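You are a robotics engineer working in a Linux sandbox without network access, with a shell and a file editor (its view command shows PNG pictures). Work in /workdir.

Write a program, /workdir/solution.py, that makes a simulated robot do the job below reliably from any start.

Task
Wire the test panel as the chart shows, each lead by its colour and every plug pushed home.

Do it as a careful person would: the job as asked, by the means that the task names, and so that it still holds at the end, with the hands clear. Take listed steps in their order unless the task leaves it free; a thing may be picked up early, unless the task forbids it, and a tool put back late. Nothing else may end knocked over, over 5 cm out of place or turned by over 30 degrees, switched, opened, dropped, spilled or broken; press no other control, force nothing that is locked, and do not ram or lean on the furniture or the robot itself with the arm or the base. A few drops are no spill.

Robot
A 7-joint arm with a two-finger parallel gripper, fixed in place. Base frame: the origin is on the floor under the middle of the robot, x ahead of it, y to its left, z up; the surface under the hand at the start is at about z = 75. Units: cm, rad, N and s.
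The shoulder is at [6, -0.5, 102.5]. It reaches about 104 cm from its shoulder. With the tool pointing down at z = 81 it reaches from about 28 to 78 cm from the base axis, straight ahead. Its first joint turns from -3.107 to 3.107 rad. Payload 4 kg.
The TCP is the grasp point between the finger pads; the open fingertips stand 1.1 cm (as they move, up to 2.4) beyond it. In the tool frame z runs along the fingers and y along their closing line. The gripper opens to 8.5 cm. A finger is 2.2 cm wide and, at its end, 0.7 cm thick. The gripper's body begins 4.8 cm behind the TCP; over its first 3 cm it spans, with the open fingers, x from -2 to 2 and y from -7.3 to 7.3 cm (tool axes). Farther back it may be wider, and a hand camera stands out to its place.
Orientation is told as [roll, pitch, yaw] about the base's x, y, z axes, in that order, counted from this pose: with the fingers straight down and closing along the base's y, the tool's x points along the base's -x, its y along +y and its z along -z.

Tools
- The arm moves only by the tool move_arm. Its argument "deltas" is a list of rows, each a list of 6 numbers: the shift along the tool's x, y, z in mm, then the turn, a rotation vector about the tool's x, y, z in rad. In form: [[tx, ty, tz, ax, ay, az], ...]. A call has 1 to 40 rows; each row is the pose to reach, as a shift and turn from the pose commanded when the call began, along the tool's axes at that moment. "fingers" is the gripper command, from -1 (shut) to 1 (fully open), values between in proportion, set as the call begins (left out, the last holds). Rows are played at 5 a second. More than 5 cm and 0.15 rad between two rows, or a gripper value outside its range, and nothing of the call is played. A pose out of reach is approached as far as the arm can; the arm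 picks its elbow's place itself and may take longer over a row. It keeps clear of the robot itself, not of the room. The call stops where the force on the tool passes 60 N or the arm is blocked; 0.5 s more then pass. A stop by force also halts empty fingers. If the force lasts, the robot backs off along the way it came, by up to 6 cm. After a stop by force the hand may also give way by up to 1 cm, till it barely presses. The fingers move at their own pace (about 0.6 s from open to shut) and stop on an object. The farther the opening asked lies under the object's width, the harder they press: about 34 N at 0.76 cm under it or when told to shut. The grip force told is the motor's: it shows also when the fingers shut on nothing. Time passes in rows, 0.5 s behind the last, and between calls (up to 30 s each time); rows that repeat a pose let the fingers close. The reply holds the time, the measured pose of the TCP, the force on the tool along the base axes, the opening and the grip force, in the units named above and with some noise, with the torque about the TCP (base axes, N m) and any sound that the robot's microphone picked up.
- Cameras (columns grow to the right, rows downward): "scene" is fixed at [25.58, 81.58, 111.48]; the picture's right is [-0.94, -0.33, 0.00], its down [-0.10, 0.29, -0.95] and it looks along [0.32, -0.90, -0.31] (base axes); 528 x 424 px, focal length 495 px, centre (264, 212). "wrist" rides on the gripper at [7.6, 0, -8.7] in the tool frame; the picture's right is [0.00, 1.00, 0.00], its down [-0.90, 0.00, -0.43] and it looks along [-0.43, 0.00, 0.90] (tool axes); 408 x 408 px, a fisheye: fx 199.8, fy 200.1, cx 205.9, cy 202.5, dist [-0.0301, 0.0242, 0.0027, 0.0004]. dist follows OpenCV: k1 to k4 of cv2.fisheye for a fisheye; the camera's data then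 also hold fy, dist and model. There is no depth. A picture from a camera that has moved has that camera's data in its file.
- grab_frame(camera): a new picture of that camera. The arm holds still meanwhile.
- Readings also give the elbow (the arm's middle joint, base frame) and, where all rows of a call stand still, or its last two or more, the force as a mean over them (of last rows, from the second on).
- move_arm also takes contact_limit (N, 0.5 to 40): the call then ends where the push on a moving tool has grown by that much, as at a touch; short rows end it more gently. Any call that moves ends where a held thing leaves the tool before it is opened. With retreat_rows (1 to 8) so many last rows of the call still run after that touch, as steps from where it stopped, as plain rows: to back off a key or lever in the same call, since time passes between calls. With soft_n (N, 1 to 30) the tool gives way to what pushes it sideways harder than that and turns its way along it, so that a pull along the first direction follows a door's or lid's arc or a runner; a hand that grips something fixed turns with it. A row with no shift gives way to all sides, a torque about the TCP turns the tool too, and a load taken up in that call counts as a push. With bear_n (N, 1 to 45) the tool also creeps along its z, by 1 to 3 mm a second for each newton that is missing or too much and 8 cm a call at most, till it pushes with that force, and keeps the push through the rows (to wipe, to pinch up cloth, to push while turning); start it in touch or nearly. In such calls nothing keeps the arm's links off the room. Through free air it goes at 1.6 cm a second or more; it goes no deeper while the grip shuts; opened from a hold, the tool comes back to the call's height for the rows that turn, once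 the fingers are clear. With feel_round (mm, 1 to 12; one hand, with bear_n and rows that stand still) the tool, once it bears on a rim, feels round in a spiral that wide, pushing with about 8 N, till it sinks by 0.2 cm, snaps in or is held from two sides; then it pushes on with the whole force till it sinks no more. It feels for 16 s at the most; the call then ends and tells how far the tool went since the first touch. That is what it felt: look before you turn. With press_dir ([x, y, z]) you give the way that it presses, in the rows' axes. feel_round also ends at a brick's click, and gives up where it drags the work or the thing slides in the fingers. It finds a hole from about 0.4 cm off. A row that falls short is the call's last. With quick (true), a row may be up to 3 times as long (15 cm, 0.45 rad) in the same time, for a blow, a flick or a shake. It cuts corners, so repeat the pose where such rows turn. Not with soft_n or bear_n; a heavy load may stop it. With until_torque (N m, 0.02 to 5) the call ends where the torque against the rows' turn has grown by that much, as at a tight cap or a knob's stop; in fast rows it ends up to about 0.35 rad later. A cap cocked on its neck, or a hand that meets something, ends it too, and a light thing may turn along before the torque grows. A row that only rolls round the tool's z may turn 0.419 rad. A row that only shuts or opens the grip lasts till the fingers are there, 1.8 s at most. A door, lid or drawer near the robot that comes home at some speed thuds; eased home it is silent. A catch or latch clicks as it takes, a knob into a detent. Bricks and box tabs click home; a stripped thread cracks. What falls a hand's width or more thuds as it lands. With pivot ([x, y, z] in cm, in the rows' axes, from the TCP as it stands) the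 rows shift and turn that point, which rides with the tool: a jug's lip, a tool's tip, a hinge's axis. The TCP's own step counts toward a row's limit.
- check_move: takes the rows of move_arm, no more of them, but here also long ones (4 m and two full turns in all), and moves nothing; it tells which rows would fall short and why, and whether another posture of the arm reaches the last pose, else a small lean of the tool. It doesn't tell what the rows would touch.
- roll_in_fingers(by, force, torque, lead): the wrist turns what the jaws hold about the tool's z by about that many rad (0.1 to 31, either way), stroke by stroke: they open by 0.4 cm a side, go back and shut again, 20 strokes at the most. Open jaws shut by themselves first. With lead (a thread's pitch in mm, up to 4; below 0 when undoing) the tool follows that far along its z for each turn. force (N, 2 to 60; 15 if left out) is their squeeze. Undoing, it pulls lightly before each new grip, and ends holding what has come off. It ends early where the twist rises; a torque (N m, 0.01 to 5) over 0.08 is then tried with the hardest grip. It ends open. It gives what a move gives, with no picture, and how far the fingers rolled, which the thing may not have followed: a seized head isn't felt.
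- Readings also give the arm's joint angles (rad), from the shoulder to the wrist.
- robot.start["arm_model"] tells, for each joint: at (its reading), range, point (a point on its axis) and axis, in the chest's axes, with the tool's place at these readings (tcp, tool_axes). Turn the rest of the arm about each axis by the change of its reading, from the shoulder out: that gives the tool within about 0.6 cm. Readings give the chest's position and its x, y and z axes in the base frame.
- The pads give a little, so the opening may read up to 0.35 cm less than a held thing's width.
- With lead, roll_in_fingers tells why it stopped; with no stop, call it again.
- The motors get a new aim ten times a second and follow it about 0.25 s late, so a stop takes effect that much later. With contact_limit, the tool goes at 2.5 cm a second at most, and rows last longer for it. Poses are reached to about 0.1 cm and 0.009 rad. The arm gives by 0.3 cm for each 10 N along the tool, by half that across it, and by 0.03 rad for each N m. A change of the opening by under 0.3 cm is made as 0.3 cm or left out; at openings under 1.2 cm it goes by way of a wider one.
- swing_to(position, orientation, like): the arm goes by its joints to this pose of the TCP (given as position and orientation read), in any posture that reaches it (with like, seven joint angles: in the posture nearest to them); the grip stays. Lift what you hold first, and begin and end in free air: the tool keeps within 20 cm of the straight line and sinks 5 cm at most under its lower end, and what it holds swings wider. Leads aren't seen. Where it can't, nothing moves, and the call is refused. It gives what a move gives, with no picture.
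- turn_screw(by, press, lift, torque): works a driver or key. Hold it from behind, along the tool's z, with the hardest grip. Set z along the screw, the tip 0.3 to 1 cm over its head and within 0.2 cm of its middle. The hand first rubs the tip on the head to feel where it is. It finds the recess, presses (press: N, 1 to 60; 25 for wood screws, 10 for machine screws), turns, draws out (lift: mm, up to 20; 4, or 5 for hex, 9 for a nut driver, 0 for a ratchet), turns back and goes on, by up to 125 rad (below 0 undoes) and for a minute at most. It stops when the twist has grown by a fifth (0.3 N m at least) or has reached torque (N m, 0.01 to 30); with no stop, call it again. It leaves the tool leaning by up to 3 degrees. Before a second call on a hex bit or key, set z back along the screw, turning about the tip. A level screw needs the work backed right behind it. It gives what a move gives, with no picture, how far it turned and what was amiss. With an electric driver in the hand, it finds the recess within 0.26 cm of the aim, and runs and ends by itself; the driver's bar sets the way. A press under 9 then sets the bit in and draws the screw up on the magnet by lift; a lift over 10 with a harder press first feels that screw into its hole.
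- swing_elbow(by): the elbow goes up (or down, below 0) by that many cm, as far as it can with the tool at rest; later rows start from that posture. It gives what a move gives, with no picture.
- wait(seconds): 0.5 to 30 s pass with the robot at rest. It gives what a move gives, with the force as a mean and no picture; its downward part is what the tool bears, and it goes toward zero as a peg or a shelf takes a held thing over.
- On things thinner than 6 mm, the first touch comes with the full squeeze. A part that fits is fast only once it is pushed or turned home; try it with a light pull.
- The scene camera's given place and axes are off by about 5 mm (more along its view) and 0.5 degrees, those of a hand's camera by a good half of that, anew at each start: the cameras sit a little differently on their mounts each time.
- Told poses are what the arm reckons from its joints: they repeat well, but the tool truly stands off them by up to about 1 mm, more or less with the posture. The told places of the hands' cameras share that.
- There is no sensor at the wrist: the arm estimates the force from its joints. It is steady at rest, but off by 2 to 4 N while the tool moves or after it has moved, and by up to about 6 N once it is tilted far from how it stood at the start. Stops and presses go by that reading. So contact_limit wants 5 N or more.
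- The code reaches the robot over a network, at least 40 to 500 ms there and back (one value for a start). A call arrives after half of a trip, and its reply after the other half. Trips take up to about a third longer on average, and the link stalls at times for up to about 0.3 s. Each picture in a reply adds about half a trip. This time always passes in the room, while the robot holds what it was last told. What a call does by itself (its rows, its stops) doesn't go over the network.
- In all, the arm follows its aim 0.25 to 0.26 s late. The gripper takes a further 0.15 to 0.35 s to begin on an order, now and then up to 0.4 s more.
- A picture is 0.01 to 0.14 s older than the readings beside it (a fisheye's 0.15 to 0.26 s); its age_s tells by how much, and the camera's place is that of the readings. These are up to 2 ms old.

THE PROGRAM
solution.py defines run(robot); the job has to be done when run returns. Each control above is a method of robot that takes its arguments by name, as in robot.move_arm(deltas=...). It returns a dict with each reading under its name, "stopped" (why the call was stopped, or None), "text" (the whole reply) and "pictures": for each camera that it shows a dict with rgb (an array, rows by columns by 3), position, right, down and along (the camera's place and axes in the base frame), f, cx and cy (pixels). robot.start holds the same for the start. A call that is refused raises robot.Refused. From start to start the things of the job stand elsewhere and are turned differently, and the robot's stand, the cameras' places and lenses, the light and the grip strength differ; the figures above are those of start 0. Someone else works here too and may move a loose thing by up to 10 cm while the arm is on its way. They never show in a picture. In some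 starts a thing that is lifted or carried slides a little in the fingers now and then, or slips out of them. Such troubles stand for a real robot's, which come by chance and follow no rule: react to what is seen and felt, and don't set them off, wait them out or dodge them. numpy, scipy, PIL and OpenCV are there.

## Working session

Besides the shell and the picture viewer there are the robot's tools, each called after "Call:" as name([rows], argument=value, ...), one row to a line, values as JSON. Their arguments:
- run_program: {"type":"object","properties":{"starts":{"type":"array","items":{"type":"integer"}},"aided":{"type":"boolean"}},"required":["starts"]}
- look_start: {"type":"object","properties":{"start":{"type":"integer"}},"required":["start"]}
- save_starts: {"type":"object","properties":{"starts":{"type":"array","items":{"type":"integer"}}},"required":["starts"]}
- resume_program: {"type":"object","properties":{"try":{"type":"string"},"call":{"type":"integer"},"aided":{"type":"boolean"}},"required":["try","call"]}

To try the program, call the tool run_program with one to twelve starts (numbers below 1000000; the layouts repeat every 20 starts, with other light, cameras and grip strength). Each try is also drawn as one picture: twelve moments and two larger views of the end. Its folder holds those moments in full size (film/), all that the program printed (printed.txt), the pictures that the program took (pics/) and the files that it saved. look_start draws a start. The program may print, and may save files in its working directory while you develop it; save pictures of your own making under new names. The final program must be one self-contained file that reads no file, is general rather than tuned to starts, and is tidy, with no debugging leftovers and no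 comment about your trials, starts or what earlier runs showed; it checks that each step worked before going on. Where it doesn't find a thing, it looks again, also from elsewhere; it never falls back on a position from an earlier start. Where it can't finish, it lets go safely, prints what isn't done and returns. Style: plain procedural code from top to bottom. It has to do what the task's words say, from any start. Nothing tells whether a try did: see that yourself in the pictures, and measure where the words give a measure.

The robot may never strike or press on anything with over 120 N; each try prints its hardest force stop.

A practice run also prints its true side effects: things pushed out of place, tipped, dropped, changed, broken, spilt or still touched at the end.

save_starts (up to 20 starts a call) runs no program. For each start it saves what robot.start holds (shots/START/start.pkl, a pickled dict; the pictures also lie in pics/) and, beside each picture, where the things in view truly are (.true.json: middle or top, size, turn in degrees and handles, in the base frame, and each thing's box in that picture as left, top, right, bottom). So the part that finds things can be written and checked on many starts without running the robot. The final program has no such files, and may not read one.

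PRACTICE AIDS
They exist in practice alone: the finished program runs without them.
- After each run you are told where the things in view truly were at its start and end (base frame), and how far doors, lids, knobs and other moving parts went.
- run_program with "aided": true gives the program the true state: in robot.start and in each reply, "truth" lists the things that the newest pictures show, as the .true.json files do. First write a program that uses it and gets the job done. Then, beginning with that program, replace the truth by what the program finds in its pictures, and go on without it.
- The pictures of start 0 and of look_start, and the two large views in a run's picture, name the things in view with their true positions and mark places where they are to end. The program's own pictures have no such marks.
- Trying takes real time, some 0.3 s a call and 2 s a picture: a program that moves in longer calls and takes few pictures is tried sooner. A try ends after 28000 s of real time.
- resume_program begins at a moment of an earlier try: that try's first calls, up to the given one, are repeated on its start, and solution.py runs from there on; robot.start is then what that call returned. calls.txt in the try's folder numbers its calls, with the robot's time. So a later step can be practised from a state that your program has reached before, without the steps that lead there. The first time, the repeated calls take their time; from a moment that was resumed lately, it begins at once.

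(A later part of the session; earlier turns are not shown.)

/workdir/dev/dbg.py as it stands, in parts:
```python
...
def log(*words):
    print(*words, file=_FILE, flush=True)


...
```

```bash
cd /workdir && python3 - <<'EOF'
import re,glob
rows=[]
for f in sorted(glob.glob('runs/04[0-5]*/log.txt')):
    L=open(f,errors='ignore').read().split('\n')
    rim=None
    for i,l in enumerate(L):
        m=re.match(r'>>   rim (\S+)',l)
        if m: rim=float(m.group(1))
        m=re.match(r">>   (push|rock) (POWER|12 V POWER) \d (\S+) \[(.*?)\] (set\(\)|\{.*\}) \[(.*)\]",l)
        if m:
            F=re.search(r'F \[(.*?)\] w (\S+)',L[i-2])
            nxt=next((x for x in L[i+1:i+12] if ' in t' in x and 'scene' in x),'')
            print(f[5:17],m.group(1),m.group(2),'rel',m.group(3),'rim',rim,'[%s]'%m.group(4),m.group(5),F and F.groups(),re.sub(r'.* in t\d+','',nxt)[:90])
EOF
grep -n "^def press" -A22 parts/p6_job.py
```

```text
041_start10/ push POWER rel -0.05 rim 0.14 [0.09 0.04 0.09] {'snap'} None  [-15.2  -1.9  -3.7] y-3 t84; [ 2.1 -4.5  1.4] y88 t1;
041_start10/ push 12 V POWER rel -0.03 rim -0.11 [ 0.18  0.04 -0.14] {'snap'} None  [  7.6 -13.4   1.4] y0 t0; [ 2.1 -4.4  1.4] y89 t1;
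041_start13/ push POWER rel -0.05 rim 0.1 [-0.07  0.02  0.04] {'snap'} None  [ 2.  -4.5  1.3] y89 t1; [-13.5   1.2  -3.5] y75 t69;
041_start13/ push 12 V POWER rel -0.04 rim -0.06 [ 0.07  0.01 -0.1 ] {'snap'} None  [ 2.  -4.5  1.3] y89 t1; [  7.4 -13.4   1.3] y89 t0;
041_start16/ push POWER rel -0.04 rim 0.1 [-0.01 -0.01  0.06] {'snap'} None  [-13.4  -0.   -3.6] y-17 t80; [ 2.2 -4.6  1.4] y89 t2;
041_start16/ push 12 V POWER rel -0.03 rim -0.23 [ 0.17 -0.02 -0.26] {'snap'} None  [  7.6 -13.6   1.4] y0 t0; [ 2.1 -4.6  1.4] y89 t1;
041_start17/ push POWER rel -0.03 rim 0.18 [ 0.01 -0.02  0.15] {'snap'} None  [-13.7   0.1  -3.5] y25 t81; [ 2.  -4.5  1.4] y89 t1;
041_start17/ push 12 V POWER rel -0.06 rim -0.09 [ 0.    0.02 -0.15] {'snap'} None  [  7.4 -13.4   1.4] y0 t2; [ 2.  -4.5  1.4] y89 t1;
041_start18/ push POWER rel -0.03 rim 0.13 [-0.03  0.01  0.09] {'snap'} None  [-13.6   0.2  -3.4] y42 t77; [ 2.  -4.4  1.5] y89 t3;
041_start18/ push 12 V POWER rel -0.04 rim -0.02 [ 0.11  0.   -0.06] {'snap'} None  [  7.4 -13.3   1.4] y0 t1; [ 2.  -4.3  1.5] y89 t2;
041_start18/ push POWER rel -0.04 rim 0.2 [-0.05  0.02  0.16] {'pop', 'snap'} None  [ 2.  -4.4  1.4] y0 t3; [-15.6   3.5  -3.5] y51 t77;
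041_start18/ push 12 V POWER rel -0.06 rim -0.09 [-0.04 -0.   -0.15] {'snap'} None  [ 2.  -4.4  1.4] y0 t2; [  7.4 -13.3   1.4] y0 t1;
041_start19/ push POWER rel -0.03 rim 0.12 [ 0.  -0.   0.1] {'snap'} None  [ 2.  -4.5  1.5] y89 t3; [-13.7   2.4  -3.4] y77 t69;
041_start19/ push 12 V POWER rel -0.08 rim 0.03 [ 0.04 -0.01 -0.05] {'snap'} None  [ 2.  -4.5  1.5] y89 t3; [  7.4 -13.4   1.4] y89 t1;
043_start17/ push POWER rel 0.12 rim 0.16 [ 0.08 -0.    0.28] set() ('2.7, -0.5, 21.1', '1.09') 
043_start17/ rock POWER rel 0.19 rim 0.16 [ 0.   -0.02  0.35] set() ('3.4, -0.8, 23.2', '1.09') 
043_start17/ rock POWER rel 0.05 rim 0.16 [-0.15  0.    0.21] set() ('1.6, -2.2, 25.5', '1.09') 
043_start17/ rock POWER rel -0.03 rim 0.16 [-0.14  0.02  0.13] set() ('-3.6, -1.2, 26.6', '1.09') 
043_start17/ rock POWER rel -0.46 rim 0.16 [-0.43  0.   -0.3 ] {'snap'} ('3.7, -3.2, 27.8', '1.12') 
044_start16/ push POWER rel 0.13 rim 0.12 [ 0.02 -0.03  0.24] set() ('-0.6, -1.3, 24.7', '1.12') 
044_start16/ rock POWER rel -0.14 rim 0.12 [-0.14 -0.02 -0.03] {'snap'} ('-1.3, -0.9, 28.5', '1.12') 
045_start1/l push POWER rel -0.05 rim 0.17 [0.01 0.01 0.12] {'snap'} ('2.2, -2.8, 21.4', '1.09')  [-13.3  -0.4  -3.5] y-25 t76; [ 2.  -4.5  1.4] y89 t1;
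045_start1/l push 12 V POWER rel -0.07 rim -0.14 [ 0.18  0.   -0.21] {'snap'} ('2.3, -3.3, 21.6', '1.09')  [  7.5 -13.4   1.4] y0 t0; [ 2.  -4.5  1.4] y89 t1;
045_start13/ push POWER rel -0.05 rim 0.15 [-0.16  0.03  0.1 ] {'snap'} ('-1.2, -2.5, 22.5', '1.12')  [ 2.1 -4.5  1.3] y88 t2; [-13.4   1.2  -3.5] y76 t69;
045_start13/ push 12 V POWER rel -0.04 rim -0.04 [ 0.1  -0.01 -0.08] {'snap'} ('4.3, -2.3, 19.9', '1.08')  [ 2.  -4.5  1.3] y88 t2; [  7.4 -13.4   1.3] y88 t0;
045_start14/ push POWER rel -0.04 rim 0.08 [ 0.03 -0.08  0.04] {'snap'} ('2.1, -4.1, 22.2', '1.06')  [ 2.1 -4.6  1.4] y89 t0; [-14.5   2.8  -3.3] y-29 t65;
045_start14/ push 12 V POWER rel -0.02 rim -0.06 [ 0.18 -0.07 -0.08] {'snap'} ('-3.4, -3.2, 23.9', '1.06')  [ 2.1 -4.6  1.4] y89 t0; [  7.6 -13.5   1.4] y0 t0;
045_start18/ push POWER rel -0.04 rim 0.07 [0.02 0.03 0.03] {'snap'} ('-4.1, -2.8, 24.3', '1.08')  [-13.6   0.1  -3.5] y8 t77; [ 2.  -4.4  1.4] y-89 t2;
045_start18/ push 12 V POWER rel -0.07 rim -0.03 [ 0.01  0.01 -0.1 ] {'snap'} ('-5.5, -1.7, 23.6', '1.12')  [  7.4 -13.2   1.4] y0 t0; [ 2.  -4.3  1.4] y-89 t2;
045_start19/ push POWER rel -0.04 rim 0.09 [-0.05  0.01  0.06] {'snap'} ('-2.3, 1.5, 26.2', '1.07')  [ 1.9 -4.5  1.4] y89 t0; [-13.7   1.3  -3.4] y75 t69;
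045_start19/ push 12 V POWER rel -0.01 rim -0.08 [ 0.08 -0.03 -0.1 ] {'snap'} ('-0.5, -2.4, 25.2', '1.07')  [ 1.9 -4.5  1.4] y89 t0; [  7.4 -13.4   1.4] y89 t1;
045_start2/l push POWER rel -0.02 rim 0.08 [-0.04  0.02  0.06] {'snap'} ('1.2, -0.4, 23.7', '1.08')  [-13.2   0.1  -3.7] y-11 t78; [ 2.1 -4.5  1.3] y89 t2;
045_start2/l push 12 V POWER rel -0.04 rim -0.12 [ 0.05  0.02 -0.16] {'snap'} ('0.4, 0.1, 20.4', '1.08')  [  7.5 -13.4   1.3] y0 t1; [ 2.1 -4.5  1.3] y89 t2;
045_start4/l push POWER rel -0.04 rim 0.11 [-0.07  0.06  0.07] {'snap'} ('1.4, -0.6, 22.9', '1.09')  [ 1.9 -4.5  1.3] y89 t0; [-13.6   0.5  -3.5] y81 t68;
045_start4/l push 12 V POWER rel -0.05 rim -0.14 [ 0.01  0.03 -0.19] {'snap'} ('2.5, 0.2, 22.5', '1.09')  [ 1.9 -4.5  1.3] y89 t0; [  7.3 -13.4   1.3] y89 t1;
045_start5/l push POWER rel -0.04 rim 0.19 [-0.08  0.04  0.15] {'snap'} ('-1.0, 0.1, 22.4', '1.07')  [-14.4   2.1  -3.2] y17 t63; [ 1.9 -4.5  1.4] y89 t1;
045_start5/l push 12 V POWER rel -0.06 rim -0.01 [ 0.03  0.02 -0.07] {'snap'} ('-2.7, -3.5, 21.9', '1.11')  [  7.4 -13.5   1.4] y0 t1; [ 1.9 -4.5  1.4] y89 t0;
278:def press(job, hold, force, pitch=90):
279-    """Bears down on a plug in its socket, with the hand at that pitch, and eases off. Returns the plug's place."""
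280-    axes = job["tool"][1]
281-    lean = turn_between(axes, plug_pose(job, hold, held_at(job, hold), 180, pitch)[1]) @ axes
282-    rows = [[0, 0, 0, *(share * lean).tolist()] for share in ramp(np.arange(22), -1, 5)]
283-    way = (push_line(job) @ axes).tolist()
284-    note(job, job["robot"].move_arm(deltas=rows, bear_n=job["idle"] + force, press_dir=way, pivot=hold[0].tolist()))
285-    note(job, job["robot"].move_arm(deltas=[[0] * 6] * 8, bear_n=max(job["idle"] + 3, 1), press_dir=way))
286-    return held_at(job, hold)
287-
288-
289-def zero_force(job):
290-    """Keeps what the force along the push reads in free air."""
291-    job["idle"] = float(np.clip(-push_line(job) @ job["reply"]["contact_force"], -5, 6))
292-
293-
294-def withdraw(job):
295-    """Draws the held plug out of its socket. Tells whether it came."""
296-    point, axes = job["tool"]
297-    travel(job, [(point - 2.0 * push_line(job), axes)], step=0.25, contact_limit=35)
298-    say("  pulled", job["tool"][0] - point, job["heard"], job["reply"]["width"])
299-    came = "pop" in job["heard"] or job["tool"][0][2] > point[2] + 1.5
300-    job["heard"] -= {"pop", "snap"}
```

```bash
cd /workdir && c(){ sed -n "$1" runs/055_start115/log.txt | sed 's/ q \[[^]]*\] el [0-9.]*//' | cut -c1-150; }; sed -n 459,721p runs/055_start115/log.txt | grep -a ">>" | cut -c1-80 | tr '\n' '|' | sed 's/>> *//g' | cut -c1-2600; echo; c 722,765p
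```

```text
pulled [ 0.54 -0.03  1.93] {'snap', 'pop'} 1.51|trail (20, 12, 9.5, 2, 165)|peek hang|held 1.49|rim 0.19|prod [-0.02  0.  ] [-0.04  0.02  0.22]|prod [0.14 0.  ] [ 0.15 -0.06  0.22]|prod [-0.22  0.  ] [-0.2 -0.   0.2]|prod [-0.02 -0.16] [-0.08 -0.1   0.21]|prod [0.1  0.12] [0.09 0.12 0.21]|prod [-0.14  0.16] [-0.23  0.17  0.25]|prod [0.3  0.04] [0.31 0.08 0.21]|prod [ 0.1 -0.2] [ 0.13 -0.21  0.23]|prod [-0.06  0.2 ] [-0.14  0.23  0.23]|rim 0.25|prod [-0.26 -0.16] [-0.28 -0.15  0.23]|prod [ 0.3  -0.12] [ 0.28 -0.08  0.23]|prod [-0.38  0.04] [-0.38  0.03  0.24]|prod [-0.06 -0.24] [-0.04 -0.28  0.24]|prod [0.06 0.24] [0.09 0.25 0.23]|prod [ 0.06 -0.04] [0.03 0.   0.25]|prod [0.26 0.2 ] [0.29 0.15 0.22]|prod [ 0.42 -0.04] [ 0.37 -0.1   0.18]|prod [-0.1   0.12] [0.   0.12 0.26]|rim 0.23|prod [-0.18 -0.2 ] [-0.19 -0.24  0.24]|prod [ 0.26 -0.24] [ 0.31 -0.12  0.21]|prod [-0.42 -0.12] [-0.46 -0.12  0.24]|prod [-0.38  0.2 ] [-0.4   0.22  0.24]|prod [-0.22  0.04] [-0.21  0.06  0.25]|prod [0.46 0.08] [0.47 0.1  0.18]|prod [ 0.02 -0.16] [ 0.14 -0.21  0.24]|prod [0.18 0.08] [0.22 0.06 0.22]|prod [0.26 0.28] [0.21 0.29 0.24]|held 1.49|trail (21, 3, 4, 2, 175)|peek hang|held 1.49|rim 0.24|prod [-0.02  0.  ] [-0.02  0.09  0.26]|prod [ 0.14 -0.04] [ 0.07 -0.11  0.25]|prod [-0.18 -0.04] [-0.15 -0.09  0.24]|prod [0.18 0.08] [0.25 0.11 0.22]|prod [-0.22  0.08] [-0.23  0.09  0.22]|prod [ 0.26 -0.08] [ 0.17 -0.15  0.24]|prod [0.06 0.12] [0.03 0.13 0.24]|prod [-0.06 -0.16] [-0.06 -0.17  0.24]|prod [-0.34 -0.08] [-0.42 -0.08  0.24]|rim 0.24|prod [ 0.3  -0.04] [ 0.34 -0.07  0.2 ]|prod [-0.14  0.2 ] [-0.27  0.28  0.25]|prod [0.1  0.04] [-0.01  0.05  0.23]|prod [0.1  0.24] [0.06 0.26 0.24]|prod [-0.26 -0.16] [-0.33 -0.2   0.22]|prod [-0.34  0.04] [-0.34 -0.    0.23]|prod [0.18 0.04] [0.23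 0.08 0.25]|prod [-0.1  0.2] [-0.16  0.27  0.21]|prod [ 0.06 -0.28] [-0.01 -0.29  0.22]|rim 0.23|prod [0.42 0.08] [0.37 0.12 0.2 ]|prod [-0.14  0.04] [-0.23  0.06  0.22]|prod [ 0.26 -0.24] [ 0.26 -0.21  0.19]|prod [-0.18 -0.24] [-0.21 -0.26  0.18]|prod [0.22 0.28] [0.17 0.27 0.18]|prod [-0.42  0.12] [-0.47  0.14  0.18]|prod [ 0.06 -0.04] [ 0.05 -0.11  0.17]|prod [ 0.46 -0.08] [ 0.53 -0.06  0.14]|prod [ 0.14 -0.32] [ 0.11 -0.29  0.19]|held 1.49|lay down [-24.   -11.17  -1.58] 1.49|peek laid down|

>> ===== yellow 3 []
   t1144.2 [-26.24  -0.14  22.53] [-0.01  0.26  2.15] F [0.8, 2.1, -2.0] w 2.71  
   t1158.3 [-24.96   0.    24.01] [0.   0.   3.14] F [0.4, 1.1, -3.0] w 2.71  
>>   unwound [ 0.4  0.3  0.3  1.6 -0.1  1.3 -0.1]
   t1161.0 [-22.26  25.02  15.98] [-0.   -0.   -3.14] F [0.0, 1.4, -3.0] w 3.0  
>> [shot 43]
   t1165.0 [-21.89 -10.99  16.08] [-0.   -0.   -3.14] F [-0.4, 1.1, -3.2] w 3.0  
>> [shot 44]
>>   spotted yellow 0.64 [-25.85  -6.37  -3.82]
>>   spotted yellow 0.26 [-32.25  10.8   -3.82]
   t1169.5 [-22.96 -19.58   2.54] [ 0.   -0.13 -2.1 ] F [0.3, 2.0, -2.4] w 3.0  
>> [shot 45]
   t1173.0 [-38.66 -10.48   2.54] [-0.   -0.13 -2.09] F [-0.7, 1.8, -2.3] w 3.0  
>> [shot 46]
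>>   faces [-26.5  -7.3  -3.7] rpy [95.  1. 60.] err(d,w,n) [-0.12 -0.17  0.1 ] yaw 10.0 tilt -0.9 [(4.6, -7, 0.98), (7.0, 31, 0.89), (4.0, -84, 0.98)
>>   plans []
   t1179.1 [-34.53   2.78   3.77] [ 0.   -0.26 -0.78] F [0.2, 1.4, -2.3] w 3.0  
>> [shot 47]
   t1182.8 [-23.25   0.75   2.52] [ 0.   -0.13 -1.57] F [0.2, 1.7, -1.5] w 3.0  
>> [shot 48]
>>   faces [-33.    9.7  -3.8] rpy [88.  1. 59.] err(d,w,n) [-0.13 -0.09 -0.03] yaw -31.5 tilt -0.5 [(3.7, -12, 0.97), (5.6, 75, 0.96), (2.8, 87, 0.98
>>   plans []
>>   plan 1.57 open 3.1 slant 25 up 1.0 stretch 34.23
   t1188.8 [-26.77  -8.27   1.24] [-0.09  0.4  -2.33] F [0.7, 1.7, -2.5] w 3.0  
>> [shot 49]
>>   confirm 0.99 0.07 [-0.05  0.28  0.03]
   t1190.2 [-27.03  -8.25  -0.72] [-0.09  0.4  -2.33] F [0.6, 0.4, -2.0] w 3.0  
   t1192.1 [-26.99  -8.27  -1.66] [-0.09  0.4  -2.33] F [-0.3, 1.7, -0.7] w 3.0  
   t1193.7 [-26.89  -8.37  -1.65] [-0.08  0.4  -2.33] F [1.4, 0.4, 0.0] w 2.64  
   t1195.2 [-26.91  -8.42  -1.65] [-0.08  0.4  -2.33] F [0.9, -0.3, 0.4] w 2.28  
   t1196.7 [-26.95  -8.37  -1.64] [-0.09  0.4  -2.33] F [0.6, 0.2, 0.5] w 1.8  
   t1198.2 [-26.96  -8.37  -1.65] [-0.08  0.4  -2.33] F [0.2, 0.6, 0.3] w 1.44  
   t1200.3 [-27.05  -8.26  -1.65] [-0.09  0.4  -2.33] F [-0.7, 1.5, -2.4] w 1.2  
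>>   gripped 1.2 short [-0.01  0.07  0.01]
   t1201.8 [-26.92  -8.35   3.24] [-0.09  0.4  -2.33] F [-1.8, 1.0, -2.5] w 1.2  
>> held 1.2
>>   lay down [-26.31  12.28  -0.85] 1.2
   t1203.3 [-26.87  -8.38   9.27] [-0.09  0.4  -2.33] F [0.6, 2.0, -2.1] w 1.2  
   t1206.6 [-26.32  -9.8   24.15] [-0.67 -0.17 -2.02] F [-1.1, 1.6, -2.8] w 1.25  
   t1210.5 [-26.47  12.4    1.61] [-0.9  -0.19 -1.94] F [-2.2, 2.8, -2.6] w 1.25  
   t1212.2 [-26.29  12.23  -0.88] [-0.9  -0.2  -1.94] F [-0.9, 2.6, -2.4] w 1.25  
   t1214.1 [-26.29  12.22  -0.88] [-0.9  -0.2  -1.94] F [-0.9, 2.7, -2.3] w 2.4  
   t1215.8 [-26.3   12.21   9.13] [-0.79 -0.19 -1.99] F [-1.4, 1.9, -3.1] w 2.4  
>> peek laid down
```

```bash
cd /workdir && sed -n '766,$p' runs/055_start115/log.txt | grep -a ">>" | grep -av "shot\|peek\|confirm\|held\|spotted" | sed 's/>> *//; s/err(d,w,n).*tilt [-0-9.]* //; s/ \[(.*//' | tr '\n' '|' | sed 's/=====/\n/g' | cut -c1-330; grep -n " 39[0-9]\.\| 38[0-9]\." runs/055_start115/calls.txt
```

```text
 yellow 4 []|faces [-26.9  13.3  -3.6] rpy [114.   1. 154.]|plans []|faces [-34.1 -10.7  -4.1] rpy [ -90.   -0. -128.]|plans []|plan 4.25 open 3.1 slant 25 up 0.95 stretch 56.91|gripped 1.2 short [-0.01  0.07  0.02]|lay down [-22.03   4.37  -0.85] 1.2|
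 yellow 5 []|faces [-22.1   5.7  -3.6] rpy [-63.   1. 172.]|plans []|faces [-28.8 -16.4  -3.8] rpy [  93.    1. -137.]|plans []|plan 4.52 open 2.52 slant 25 up 0.98 stretch 60.25|gripped 1.2 short [0.03 0.04 0.02]|lay down [-22.12   4.46  -0.85] 1.2|
 yellow 6 []|faces [-22.5   5.   -3.5] rpy [-52.   1. 162.]|plans []|faces [-30.7 -17.5  -3.8] rpy [  93.    1. -136.]|plans []|plan 6.58 open 3.7 slant 25 up 0.92 stretch 59.03|gripped 1.2 short [ 0.   -0.09 -0.01]|lay down [-22.02   4.3   -0.85] 1.2|
 yellow 7 []|faces [-22.8   5.8  -3.5] rpy [-53.   0. 161.]|plans []|faces [-29.2 -17.9  -3.8] rpy [  93.    1. -130.]|plans []|plan 6.58 open 3.7 slant 25 up 0.92 stretch 58.97|gripped 1.25 short [-0.07 -0.07  0.12]|lay down None 0.0|
 yellow 8 []|faces [-23.6   4.1  -3.5] rpy [-53.   0. 167.]|plans []|faces [-30.1 -19.   -3.8] rpy [  93.    1. -124.]|plans []|plan 6.58 open 3.7 slant 25 up 0.92 stretch 57.84|gripped 1.2 short [ 0.03 -0.07  0.04]|lay down [-26.02  12.3   -0.85] 1.2|
 yellow 9 []|faces [-26.6  13.5  -3.5] rpy [-48.   1. 162.]|plans []|faces [-35.4  -8.5  -3.7] rpy [  92.    0. -139.]|plans []|plan 6.99 open 3.2 slant 25 up 0.89 stretch 59.41|gripped 1.2 short [-0.02 -0.15  0.1 ]|lay down [-21.95   4.26  -0.85] 1.2|
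 yellow 10 []|faces [-22.1   6.   -3.5] rpy [-49.  -1. 175.]|plans []|faces [-27.7 -16.5  -3.7] rpy [  93.    1. -133.]|plans []|
 yellow 11 []|faces [-22.1   6.   -3.5] rpy [-48.  -0. 175.]|plans []|faces [-27.7 -16.5  -3.7] rpy [  93.    1. -133.]|plans []|
 yellow 12 []|faces [-22.1   6.   -3.5] rpy [-49.   0. 175.]|plans []|faces [-21.6   5.9  -3.4] rpy [50.  6. -8.]|faces [-27.7 -16.5  -3.8] rpy [  93.    1. -133.]|plans []|
 yellow 13 []|faces [-22.1   6.   -3.5] rpy [-49.   0. 175.]|plans []|faces [-27.7 -16.5  -3.8] rpy [  93.    1. -133.]|plans []|faces [-17.2   0.2  -4.2] rpy [ 104.   21. -100.]|
 yellow 14 []|faces [-22.1   6.   -3.5] rpy [-49.  -0. 175.]|plans []|faces [-27.8 -16.5  -3.7] rpy [  93.    1. -133.]|plans []|faces [-22.   -8.4  -3.7] rpy [  98.   -0. -118.]|faces [-17.1  -0.   -4.2] rpy [  5.  21. -96.]|
 yellow 15 []|faces [-22.1   6.   -3.5] rpy [-49.   0. 175.]|plans []|faces [-21.1   5.8  -3.6] rpy [-44.  14.  -4.]|faces [-27.7 -16.5  -3.8] rpy [  93.    1. -133.]|plans []|faces [-17.4  -0.7  -4.6] rpy [   7.   27. -101.]|plan 7.89 open 3.2 slant 12 up 0.9 stretch 56.35|gripped 1.2 short [0.   0.03 0.02]|lay down [-26.17   4
152:152 380.4 s move_arm
153:153 381.6 s move_arm
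154:154 385.1 s move_arm
155:155 390.3 s move_arm
156:156 392.6 s move_arm
157:157 394.5 s move_arm
158:158 396.6 s move_arm
```

View /workdir/runs/055_start115/film.png

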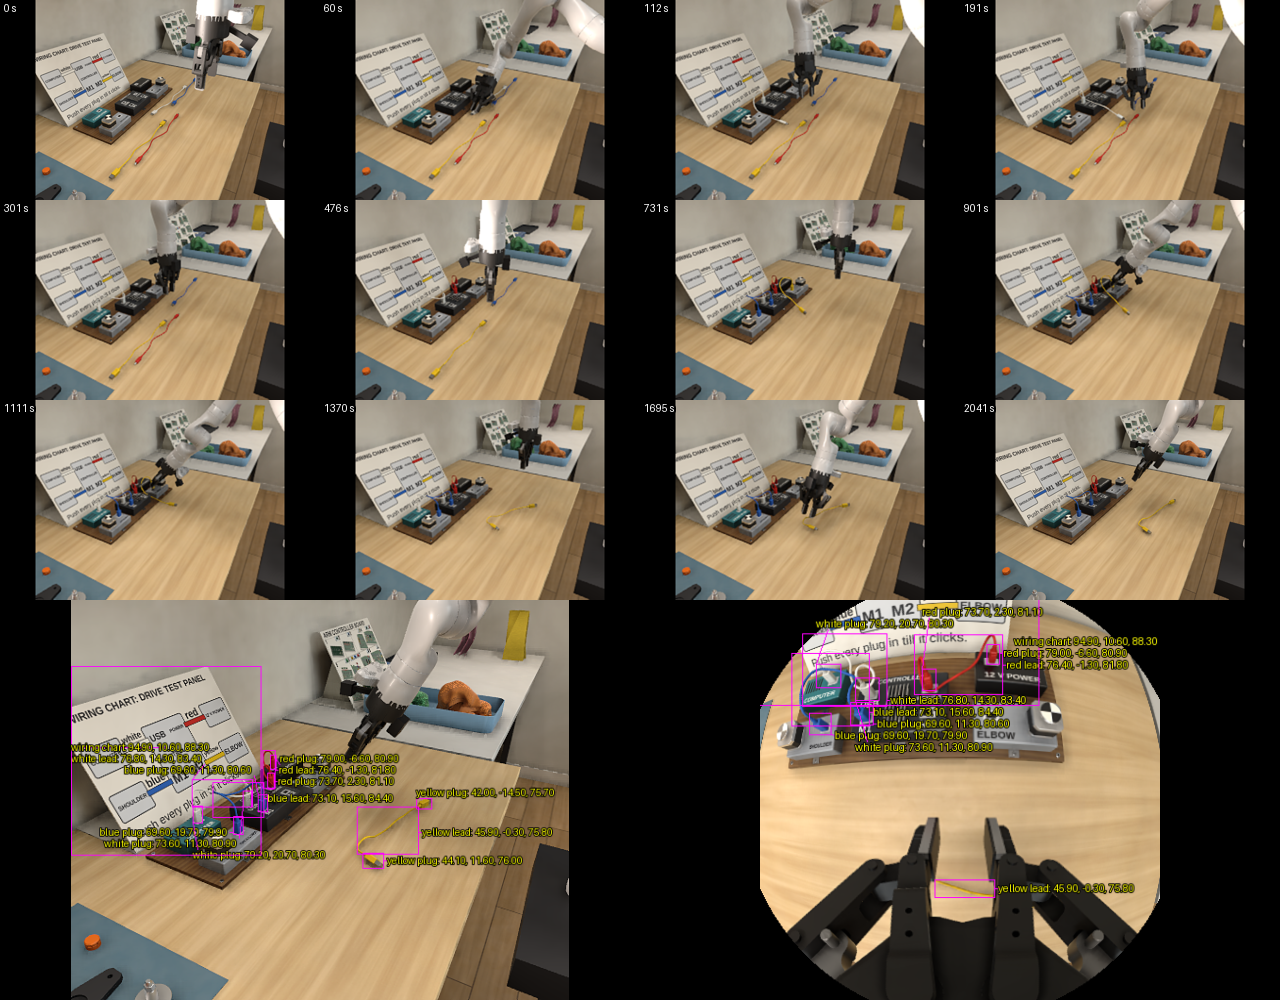

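```bash
cd /workdir && python3 - <<'EOF'
import re,glob,collections,numpy as np
rel=collections.defaultdict(list); hist=collections.Counter(); fails=[]; lays=[]
for f in sorted(glob.glob('runs/0[3-5][0-9]*/log.txt')):
    n=int(f[5:8])
    if n<33: continue
    L=[l for l in open(f,errors='ignore').read().split('\n') if l.startswith('>>')]
    k=0; pulled=False
    for i,l in enumerate(L):
        if '=====' in l: pulled=False
        if l.startswith('>>   pulled') and k==0: pulled=True
        if l.startswith('>>   prod'): k+=1
        m=re.match(r">>   (push|rock) (.*?) \d (\S+) \[(.*?)\] (set\(\)|\{.*\})",l)
        if m:
            if 'snap' in m.group(5) and n>=41: rel[m.group(2)].append(float(m.group(3)))
            if k: hist[k]+=1
            k=0
        if l.startswith('>>   trail') or '=====' in l or 'lay down' in l:
            if k: fails.append((f[5:17],k,'P' if pulled else ''))
            k=0
        if 'lay down' in l:
            nx=[x for x in L[i+1:i+30] if 'faces' in x or '=====' in x][:2]
            if len(nx)==2 and 'faces' in nx[1]:
                r=re.search(r'rpy \[(.*?)\]',nx[1]); lays.append((n,f[14:16],nx[0].split()[2][:3],'P' if pulled else '',r and ' '.join(r.group(1).split())))
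for s,v in rel.items(): print(s,np.sort(v)[[0,1,len(v)//2,-3,-2,-1]],len(v))
print(sorted(hist.items())); print(fails); print(lays)
EOF
```

```text
USB [-0.27 -0.24 -0.02  0.07  0.07  0.11] 95
COMPUTER [-0.12 -0.08 -0.03  0.    0.01  0.01] 25
POWER [-0.46 -0.14 -0.04 -0.03 -0.02  0.09] 18
12 V POWER [-0.24 -0.08 -0.04 -0.03 -0.02 -0.01] 16
M1 [-0.42 -0.26 -0.12 -0.06 -0.05 -0.02] 26
SHOULDER [-0.21 -0.2  -0.12 -0.1  -0.1  -0.09] 19
ELBOW [-0.24 -0.2  -0.12 -0.09 -0.09 -0.08] 63
M2 [-0.24 -0.16 -0.12 -0.11 -0.1  -0.09] 18
[(1, 359), (2, 58), (3, 14), (4, 6), (5, 3), (6, 1), (7, 4), (8, 3), (9, 1), (10, 1), (12, 1), (18, 1), (20, 1)]
[('033_start1/l', 25, ''), ('033_start1/l', 30, ''), ('033_start12/', 29, ''), ('033_start12/', 30, ''), ('033_start6/l', 30, ''), ('033_start6/l', 1, ''), ('041_start18/', 16, 'P'), ('041_start18/', 32, ''), ('041_start18/', 32, ''), ('041_start19/', 32, 'P'), ('045_start1/l', 27, ''), ('045_start1/l', 27, ''), ('045_start18/', 27, ''), ('055_start115', 27, 'P'), ('055_start115', 27, 'P')]
[(33, '1/', 'whi', '', '16. 3. -70.'), (33, '12', 'whi', '', '2. 9. -145.'), (33, '6/', 'blu', '', '1. 4. -177.'), (33, '6/', 'blu', '', '1. 19. -165.'), (36, '18', 'yel', '', '-1. 2. 90.'), (41, '13', 'blu', 'P', '-11. -0. 169.'), (41, '18', 'whi', 'P', '85. -3. 96.'), (41, '18', 'whi', '', '-1. 3. 111.'), (41, '18', 'blu', '', '2. -10. -79.'), (41, '18', 'blu', 'P', '32. 13. 109.'), (41, '18', 'blu', 'P', '4. 1. -109.'), (41, '18', 'blu', '', '3. -0. 128.'), (41, '18', 'whi', '', '69. 7. 19.'), (41, '18', 'whi', '', '-15. 8. 8.'), (41, '18', 'whi', '', '60. 2. 31.'), (41, '18', 'whi', '', '31. 1. -173.'), (41, '18', 'whi', 'P', '-50. -8. 25.'), (41, '18', 'whi', '', '2. 42. 110.'), (41, '18', 'whi', '', '0. 36. 105.'), (41, '19', 'whi', 'P', '-1. 54. 33.'),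 (41, '19', 'whi', 'P', '4. 26. -129.'), (41, '19', 'whi', '', '-0. 29. -127.'), (41, '19', 'yel', '', '-18. 5. 123.'), (41, '19', 'yel', 'P', '92. 0. -147.'), (41, '19', 'yel', 'P', '-1. 31. 81.'), (45, '1/', 'whi', '', '0. 17. -79.'), (45, '18', 'yel', '', '28. 13. -166.'), (55, '11', 'yel', 'P', '95. 1. 60.'), (55, '11', 'yel', '', '114. 1. 154.'), (55, '11', 'yel', '', '-63. 1. 172.'), (55, '11', 'yel', '', '-52. 1. 162.'), (55, '11', 'yel', '', '-53. 0. 161.'), (55, '11', 'yel', '', '-53. 0. 167.'), (55, '11', 'yel', '', '-48. 1. 162.'), (55, '11', 'yel', '', '-49. -1. 175.')]
```

```bash
cd /workdir && python3 - <<'EOF'
import re,glob
for f in sorted(glob.glob('runs/0[3-5][0-9]*/log.txt')):
    n=int(f[5:8])
    if n<33: continue
    L=[l for l in open(f,errors='ignore').read().split('\n') if l.startswith('>>')]
    k=0; held=[]; rim=[]; col=''
    for i,l in enumerate(L):
        if l.startswith('>>   prod'): k+=1
        if l.startswith('>>   rim'): rim.append(l.split()[-1])
        m=re.match(r">>   (push|rock) ",l); end=l.startswith('>>   trail') or '=====' in l or 'lay down' in l
        if m or end:
            if k>=7: print(f[5:16],col,k,'ok' if m else 'MISS',rim,' / '.join(held[-3:]))
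            k=0; rim=[]
        if '=====' in l: held=[]; col=l.split()[2][:3]
        if l.startswith('>>   held'):
            h=re.search(r'err\(d,w,n\) \[(.*?)\] yaw (\S+) tilt (\S+) (\S+)',l)
            if h: held.append('%s y%s t%s w%s'%(' '.join(h.group(1).split()),*h.groups()[1:]))
EOF
```

```text
033_start1/ whi 25 MISS [] -0.27 0.03 -0.03 y2.2 t-8.3 w1.6 / -0.34 -0.08 0.05 y-0.2 t-9.0 w1.6 / 0.27 0.05 -0.27 y-0.1 t-61.7 w1.6
033_start1/ whi 30 MISS ['-1.16'] 0.27 0.05 -0.27 y-0.1 t-61.7 w1.6 / 0.13 0.06 -0.18 y0.1 t-61.0 w1.6 / 0.15 0.02 -0.17 y-0.5 t-63.2 w1.6
033_start1/ whi 7 ok ['0.6'] -1.02 -0.02 -0.4 y1.0 t-5.1 w1.6
033_start12 whi 29 MISS [] -0.03 -0. -0.01 y1.1 t-0.2 w1.6 / -0.11 -0.04 -0.02 y0.3 t-6.0 w1.6 / 0.25 0.02 -0.12 y0.2 t-21.1 w1.6
033_start12 whi 30 MISS ['-0.33'] 0.25 0.02 -0.12 y0.2 t-21.1 w1.6 / 0.22 0.03 -0.11 y0.0 t-24.8 w1.6 / 0.34 0.03 0.01 y-0.2 t-24.3 w1.6
033_start6/ blu 30 MISS ['0.14'] 0.06 -0.02 -0.18 y0.1 t-0.1 w1.48 / -0.48 -0.08 -0.27 y-4.8 t-38.0 w1.52 / -0.38 0. -0.22 y-2.8 t-37.3 w1.52
041_start18 whi 8 ok ['-0.41'] 0.36 0.16 0.1 y-0.1 t1.1 w1.61 / 0.5 0.13 0.16 y0.2 t-2.5 w1.61 / 0.45 0.14 0.16 y0.9 t-2.3 w1.61
041_start18 blu 20 ok ['0.13', '0.12', '0.65'] -0.12 0.06 0.52 y1.0 t4.0 w1.52 / 0.01 0.03 0.47 y3.1 t-0.9 w1.52
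041_start18 whi 8 ok ['0.55'] -0.51 0.13 0.08 y-0.0 t1.1 w1.61 / -0.51 0.16 -0.1 y-0.4 t-2.8 w1.61 / -0.45 0.15 -0.09 y-0.7 t-3.5 w1.61
041_start18 whi 16 MISS ['0.19', '0.18'] -0.24 0.16 -0.09 y-0.2 t-5.6 w1.61 / -0.12 0.13 -0.18 y-0.2 t-6.1 w1.61 / -0.13 0.15 -0.26 y-0.2 t-14.2 w1.61
041_start18 whi 32 MISS ['0.11', '0.12', '0.09', '0.05'] 0.09 -0.12 0.17 y-0.4 t-0.6 w1.61 / -0.04 0.1 0.1 y-0.9 t-1.9 w1.61 / -0.04 0.09 0.13 y0.2 t-4.6 w1.61
041_start18 whi 32 MISS ['0.04', '0.08', '0.06', '0.05'] -0.04 0.09 0.13 y0.2 t-4.6 w1.61 / 0.06 0.23 0.22 y-1.0 t1.1 w1.61 / 0.1 0.1 0.29 y-0.2 t-0.7 w1.61
041_start18 whi 7 ok ['0.11'] 0.01 0.17 -0.04 y-0.3 t-3.0 w1.61 / 0.01 0.16 0.01 y-0.1 t-3.1 w1.61 / 0.01 0.15 -0.06 y0.3 t-2.9 w1.61
041_start19 whi 32 MISS ['-0.21', '-0.2', '-0.19', '-0.22'] 0.19 0.03 0.06 y0.2 t0.8 w1.59 / 0.2 -0. 0.26 y0.1 t-16.1 w1.59 / 0.16 -0.01 0.25 y-0.1 t-14.8 w1.59
041_start19 whi 18 ok ['0.19', '0.19', '0.21'] -0.09 0.06 -0.01 y0.2 t-3.1 w1.59 / -0.01 0.03 0.02 y0.1 t-2.3 w1.59 / -0.08 0.06 0.28 y-0.1 t-1.9 w1.59
041_start19 whi 10 ok ['0.14', '0.16'] 0.05 0.01 -0.03 y0.2 t-3.2 w1.59 / 0.04 -0.02 -0.09 y0.3 t-3.4 w1.59 / -0.11 -0.08 0.22 y0.2 t-3.0 w1.59
041_start19 blu 12 ok ['0.25', '0.23'] -0.13 0.03 -0.04 y-0.1 t-0.2 w1.51 / -0.21 -0.02 -0.01 y0.1 t-12.9 w1.51
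041_start19 yel 9 ok ['0.21', '0.2'] -0.06 0.06 -0. y-0.2 t-1.1 w1.48 / -0.02 -0.04 -0.05 y-0.2 t1.6 w1.48 / -0.14 0.07 0.13 y-0.4 t-1.8 w1.48
041_start19 yel 7 ok ['0.23'] -0.27 0.07 -0.1 y0.6 t-9.9 w1.48
045_start1/ whi 27 MISS ['0.41', '0.12', '0.08'] -0.33 0. -0.03 y4.0 t-0.1 w1.63 / -0.32 -0.03 -0.05 y0.2 t-3.1 w1.6 / -0.2 0.02 -0.43 y-0.2 t-25.2 w1.6
045_start1/ whi 27 MISS ['0.02', '-0.02', '-0.05'] -0.2 0.02 -0.43 y-0.2 t-25.2 w1.6 / -0.18 0.12 -0.58 y0.1 t-25.1 w1.6 / -0.07 -0.01 -0.51 y0.3 t-30.1 w1.6
045_start14 whi 7 ok ['0.01'] 0.07 -0.04 -0.19 y0.8 t-3.5 w1.63 / 0.07 -0.11 -0.13 y1.2 t-4.3 w1.63
045_start18 yel 27 MISS ['0.18', '0.12', '0.15'] -0.26 0.13 0.1 y2.6 t-20.3 w1.52 / -0.18 0.13 0.13 y-3.9 t-20.0 w1.52 / -0.1 0.11 0.31 y-1.0 t-10.3 w1.49
055_start11 whi 8 ok ['0.04'] 
055_start11 yel 27 MISS ['0.19', '0.25', '0.23'] 
055_start11 yel 27 MISS ['0.24', '0.24', '0.23'] 
```

```bash
cd /workdir && grep -n "^def unwind" -A16 parts/p5*.py; grep -n "^def fetch" -A42 parts/p6_job.py; grep -n "^def push_home" -A36 parts/p6_job.py; grep -n "^def wire_lead" -A42 parts/p6_job.py; cat dev/m_t.py
```

```text
106:def unwind(job):
107-    """Where the wrist has rolled over, swings the empty hand to a posture with all joints mid-range."""
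108-    if abs(job["reply"]["joint angles"][4]) < 1.3:
109-        return
110-    travel(job, [raised(job, job["tool"], 28)])
111-    point, axes = panel_pose(job, [-25, 0, 24])
112-    bearing = np.arctan2(*(point - job["shoulder"])[1::-1])
113-    orientation = Rotation.from_matrix(axes @ TOOL_DOWN).as_euler("xyz").tolist()
114-    posture = [bearing + 0.3, 0.3, 0.35, 1.7, 0, 1.2, winding(job, point, axes, 0.0)]
115-    if job["tool"][0][2] > job["table"] + 20:
116-        with suppress(job["robot"].Refused):
117-            note(job, job["robot"].swing_to(position=point.tolist(), orientation=orientation, like=posture))
118-    say("  unwound", np.round(job["reply"]["joint angles"], 1))
119-
120-
121-def opening(width):
122-    """The gripper command for an opening in cm."""
199:def fetch(job, colour, socket, anchor, attempt):
200-    """Takes a loose plug so that it can go into the socket. Returns its pose in tool axes, or None.
201-
202-    A free lead whose plugs both lie badly is laid down anew instead.
203-    """
204-    slants = (50, 46, 42, 38) if SOCKETS[socket][0] > 0 else (50, 46, 42, 38, 34)
205-    options, awkward = [], None
206-    for rank, (pose, view) in enumerate(survey(job, colour, anchor, attempt)):
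207-        plans = [] if anchor else plan_grip(job, colour, pose, clutter_map(job, [view], colour, pose[0]), slants)
208-        cost = plans[0]["cost"] if plans else 20
209-        if job["laid"] is not None and np.linalg.norm(pose[0] - job["laid"]) < 7:
210-            cost -= 20
211-        options.append((0.1 * rank + cost + 30 * (np.linalg.norm(pose[0] - job["tried"]) < 3.5), pose, view))
212-    for _, pose, view in sorted(options, key=lambda option: option[0]):
213-        found = locate(job, colour, pose, view)
214-        if found:
215-            pose, clutter = found[0], clutter_map(job, found[1], colour, found[0][0])
216-            plans = plan_grip(job, colour, pose, clutter, slants)
217-            say("  plans", [round(float(plan["cost"]), 1) for plan in plans[:3]])
218-            handy = pose[1][:2, 0] @ job["panel"]["axes"][:2, 0] < -0.5 * np.linalg.norm(pose[1][:2, 0]) if anchor else attempt % 3 < 2
219-            if handy and plans and plans[0]["cost"] < 6 + min(attempt, 2):
220-                job["tried"] = pose[0]
221-                return take(job, colour, pose, plans)
222-            if anchor:
223-                job["misses"] += 2
224-                return None
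225-            awkward = awkward or (pose, clutter)
226-    hold = awkward and take(job, colour, awkward[0], plan_grip(job, colour, *awkward, (25, 12, 0), True), True)
227-    if hold:
228-        lay_down(job, colour, hold, None)
229-        job["misses"] = -1
230-    return None
231-
232-
233-# ---------------------------------------------------------------- plugging in
234-
235-def plug_pose(job, hold, point, swing=180, pitch=88):
236-    """The tool's pose for a held plug at a point in panel axes. In degrees, the plug is turned by `swing`
237-    from pointing along u, and pitched down."""
238-    axes = turn(np.radians(swing) * UP) @ turn([0, np.radians(pitch), 0])
239-    return tool_for(hold, on_panel(job["panel"], point), job["panel"]["axes"] @ axes)
240-
241-
337:def push_home(job, colour, hold, socket):
338-    """Prods for the hole, always at the likeliest place, and pushes the plug in.
339-
340-    Tells whether it clicked and sank by the length of its tip. It gives up where the plug sinks without a click,
341-    as on its own cable, or where the rim seems too low, as when the plug has slid in the fingers.
342-    """
343-    check_hold(job, colour, hold)
344-    shifts = np.mgrid[-0.7:0.71:0.04, -0.6:0.61:0.04].reshape(2, -1).T
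345-
346-    def catch(spots):
347-        return np.exp(-(((spots[..., None, :] - shifts) / 0.11) ** 4).sum(-1))
348-
349-    chance, reach = np.exp(-0.5 * ((shifts / [0.2, 0.14]) ** 2).sum(1)), catch(shifts)
350-    job["heard"].discard("snap")
351-    for _ in range(3):
352-        rim = feel_rim(job, colour, hold, socket)
353-        say("  rim", rim)
354-        for _ in range(9):
355-            if rim < -0.45 or not holding(job):
356-                check_hold(job, colour, hold)
357-                return False
358-            shift = shifts[(reach @ chance).argmax()]
359-            tip = prod(job, colour, hold, socket, shift)
360-            say("  prod", shift, tip)
361-            chance *= (1 - 0.9 * catch(tip[:2])) * (1 - 0.3 * catch(shift))
362-            if tip[2] < rim - 0.27:
363-                height = seat(job, colour, hold, socket, rim)
364-                if "snap" in job["heard"] and -0.45 < height < 0.1:
365-                    return True
366-                if not withdraw(job) or height < 0.2:
367-                    return False
368-                break
369-    check_hold(job, colour, hold)
370-    return False
371-
372-
373-def regrip(job, colour, socket):
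424:def wire_lead(job, colour):
425-    """Plugs in both ends of a lead. Where the second end is not to be had, it unplugs the first and lays it anew."""
426-    link, job["misses"], job["laid"] = job["leads"][colour], 0, None
427-    ways, relay = cycle(TRAILS[link[0]]), cycle((False, False, True))
428-    job["colour"] = colour
429-    for attempt in range(20):
430-        if "pop" in job["heard"]:
431-            check_plugs(job)
432-        inside = [socket for socket in link if socket in job["seated"]]
433-        if len(inside) == 2 or job["reply"]["time"] > PATIENCE:
434-            return
435-        say("=====", colour, attempt, inside)
436-        unwind(job)
437-        anchor = inside[0] if inside and job["misses"] < 3 else None
438-        socket = link[1] if anchor == link[0] else link[0]
439-        tries = 1 if anchor else 2
440-        if inside and not anchor:
441-            hold, job["misses"] = pull_out(job, colour, inside[0]), 0
442-            tries = 0 if hold and next(relay) else tries
443-        else:
444-            hold = fetch(job, colour, socket, anchor, job["misses"])
445-        job["misses"] += 1
446-        if not hold:
447-            continue
448-        for _ in range(tries):
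449-            brought = holding(job) and (carry(job, hold, socket) if anchor else trail(job, hold, socket, next(ways)))
450-            if brought and push_home(job, colour, hold, socket):
451-                job["seated"].add(socket)
452-                job["misses"] = 0
453-                let_go(job)
454-                peek(job, socket + " in")
455-                break
456-        else:
457-            lay_down(job, colour, hold, anchor)
458-
459-
460-def wire_panel(job):
461-    """Wires the leads in turn and checks them; what is missing gets two more rounds."""
462-    for _ in range(3):
463-        try:
464-            for colour in job["leads"]:
465-                wire_lead(job, colour)
466-            check_plugs(job)


def run(robot):
    job = resumed(robot)
    hold = job["hold"]; u, v, w = SOCKETS[SOCK]
    for way in WAYS:
        travel(job, [eased(job, plug_pose(job, hold, [u + way[0], v + way[1], w + way[2]], *way[3:]))], step=1.5)
        peek(job, "x")
    look(job)
    push_home(job, job["colour"], hold, SOCK)
    peek(job, "in")
    let_go(job)
    peek(job, "free")
    travel(job, hop_to(job, panel_pose(job, [u - 14, v + 3, 9], 0, 0.35), 14), rest=2)
    look(job)
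    dump()
```

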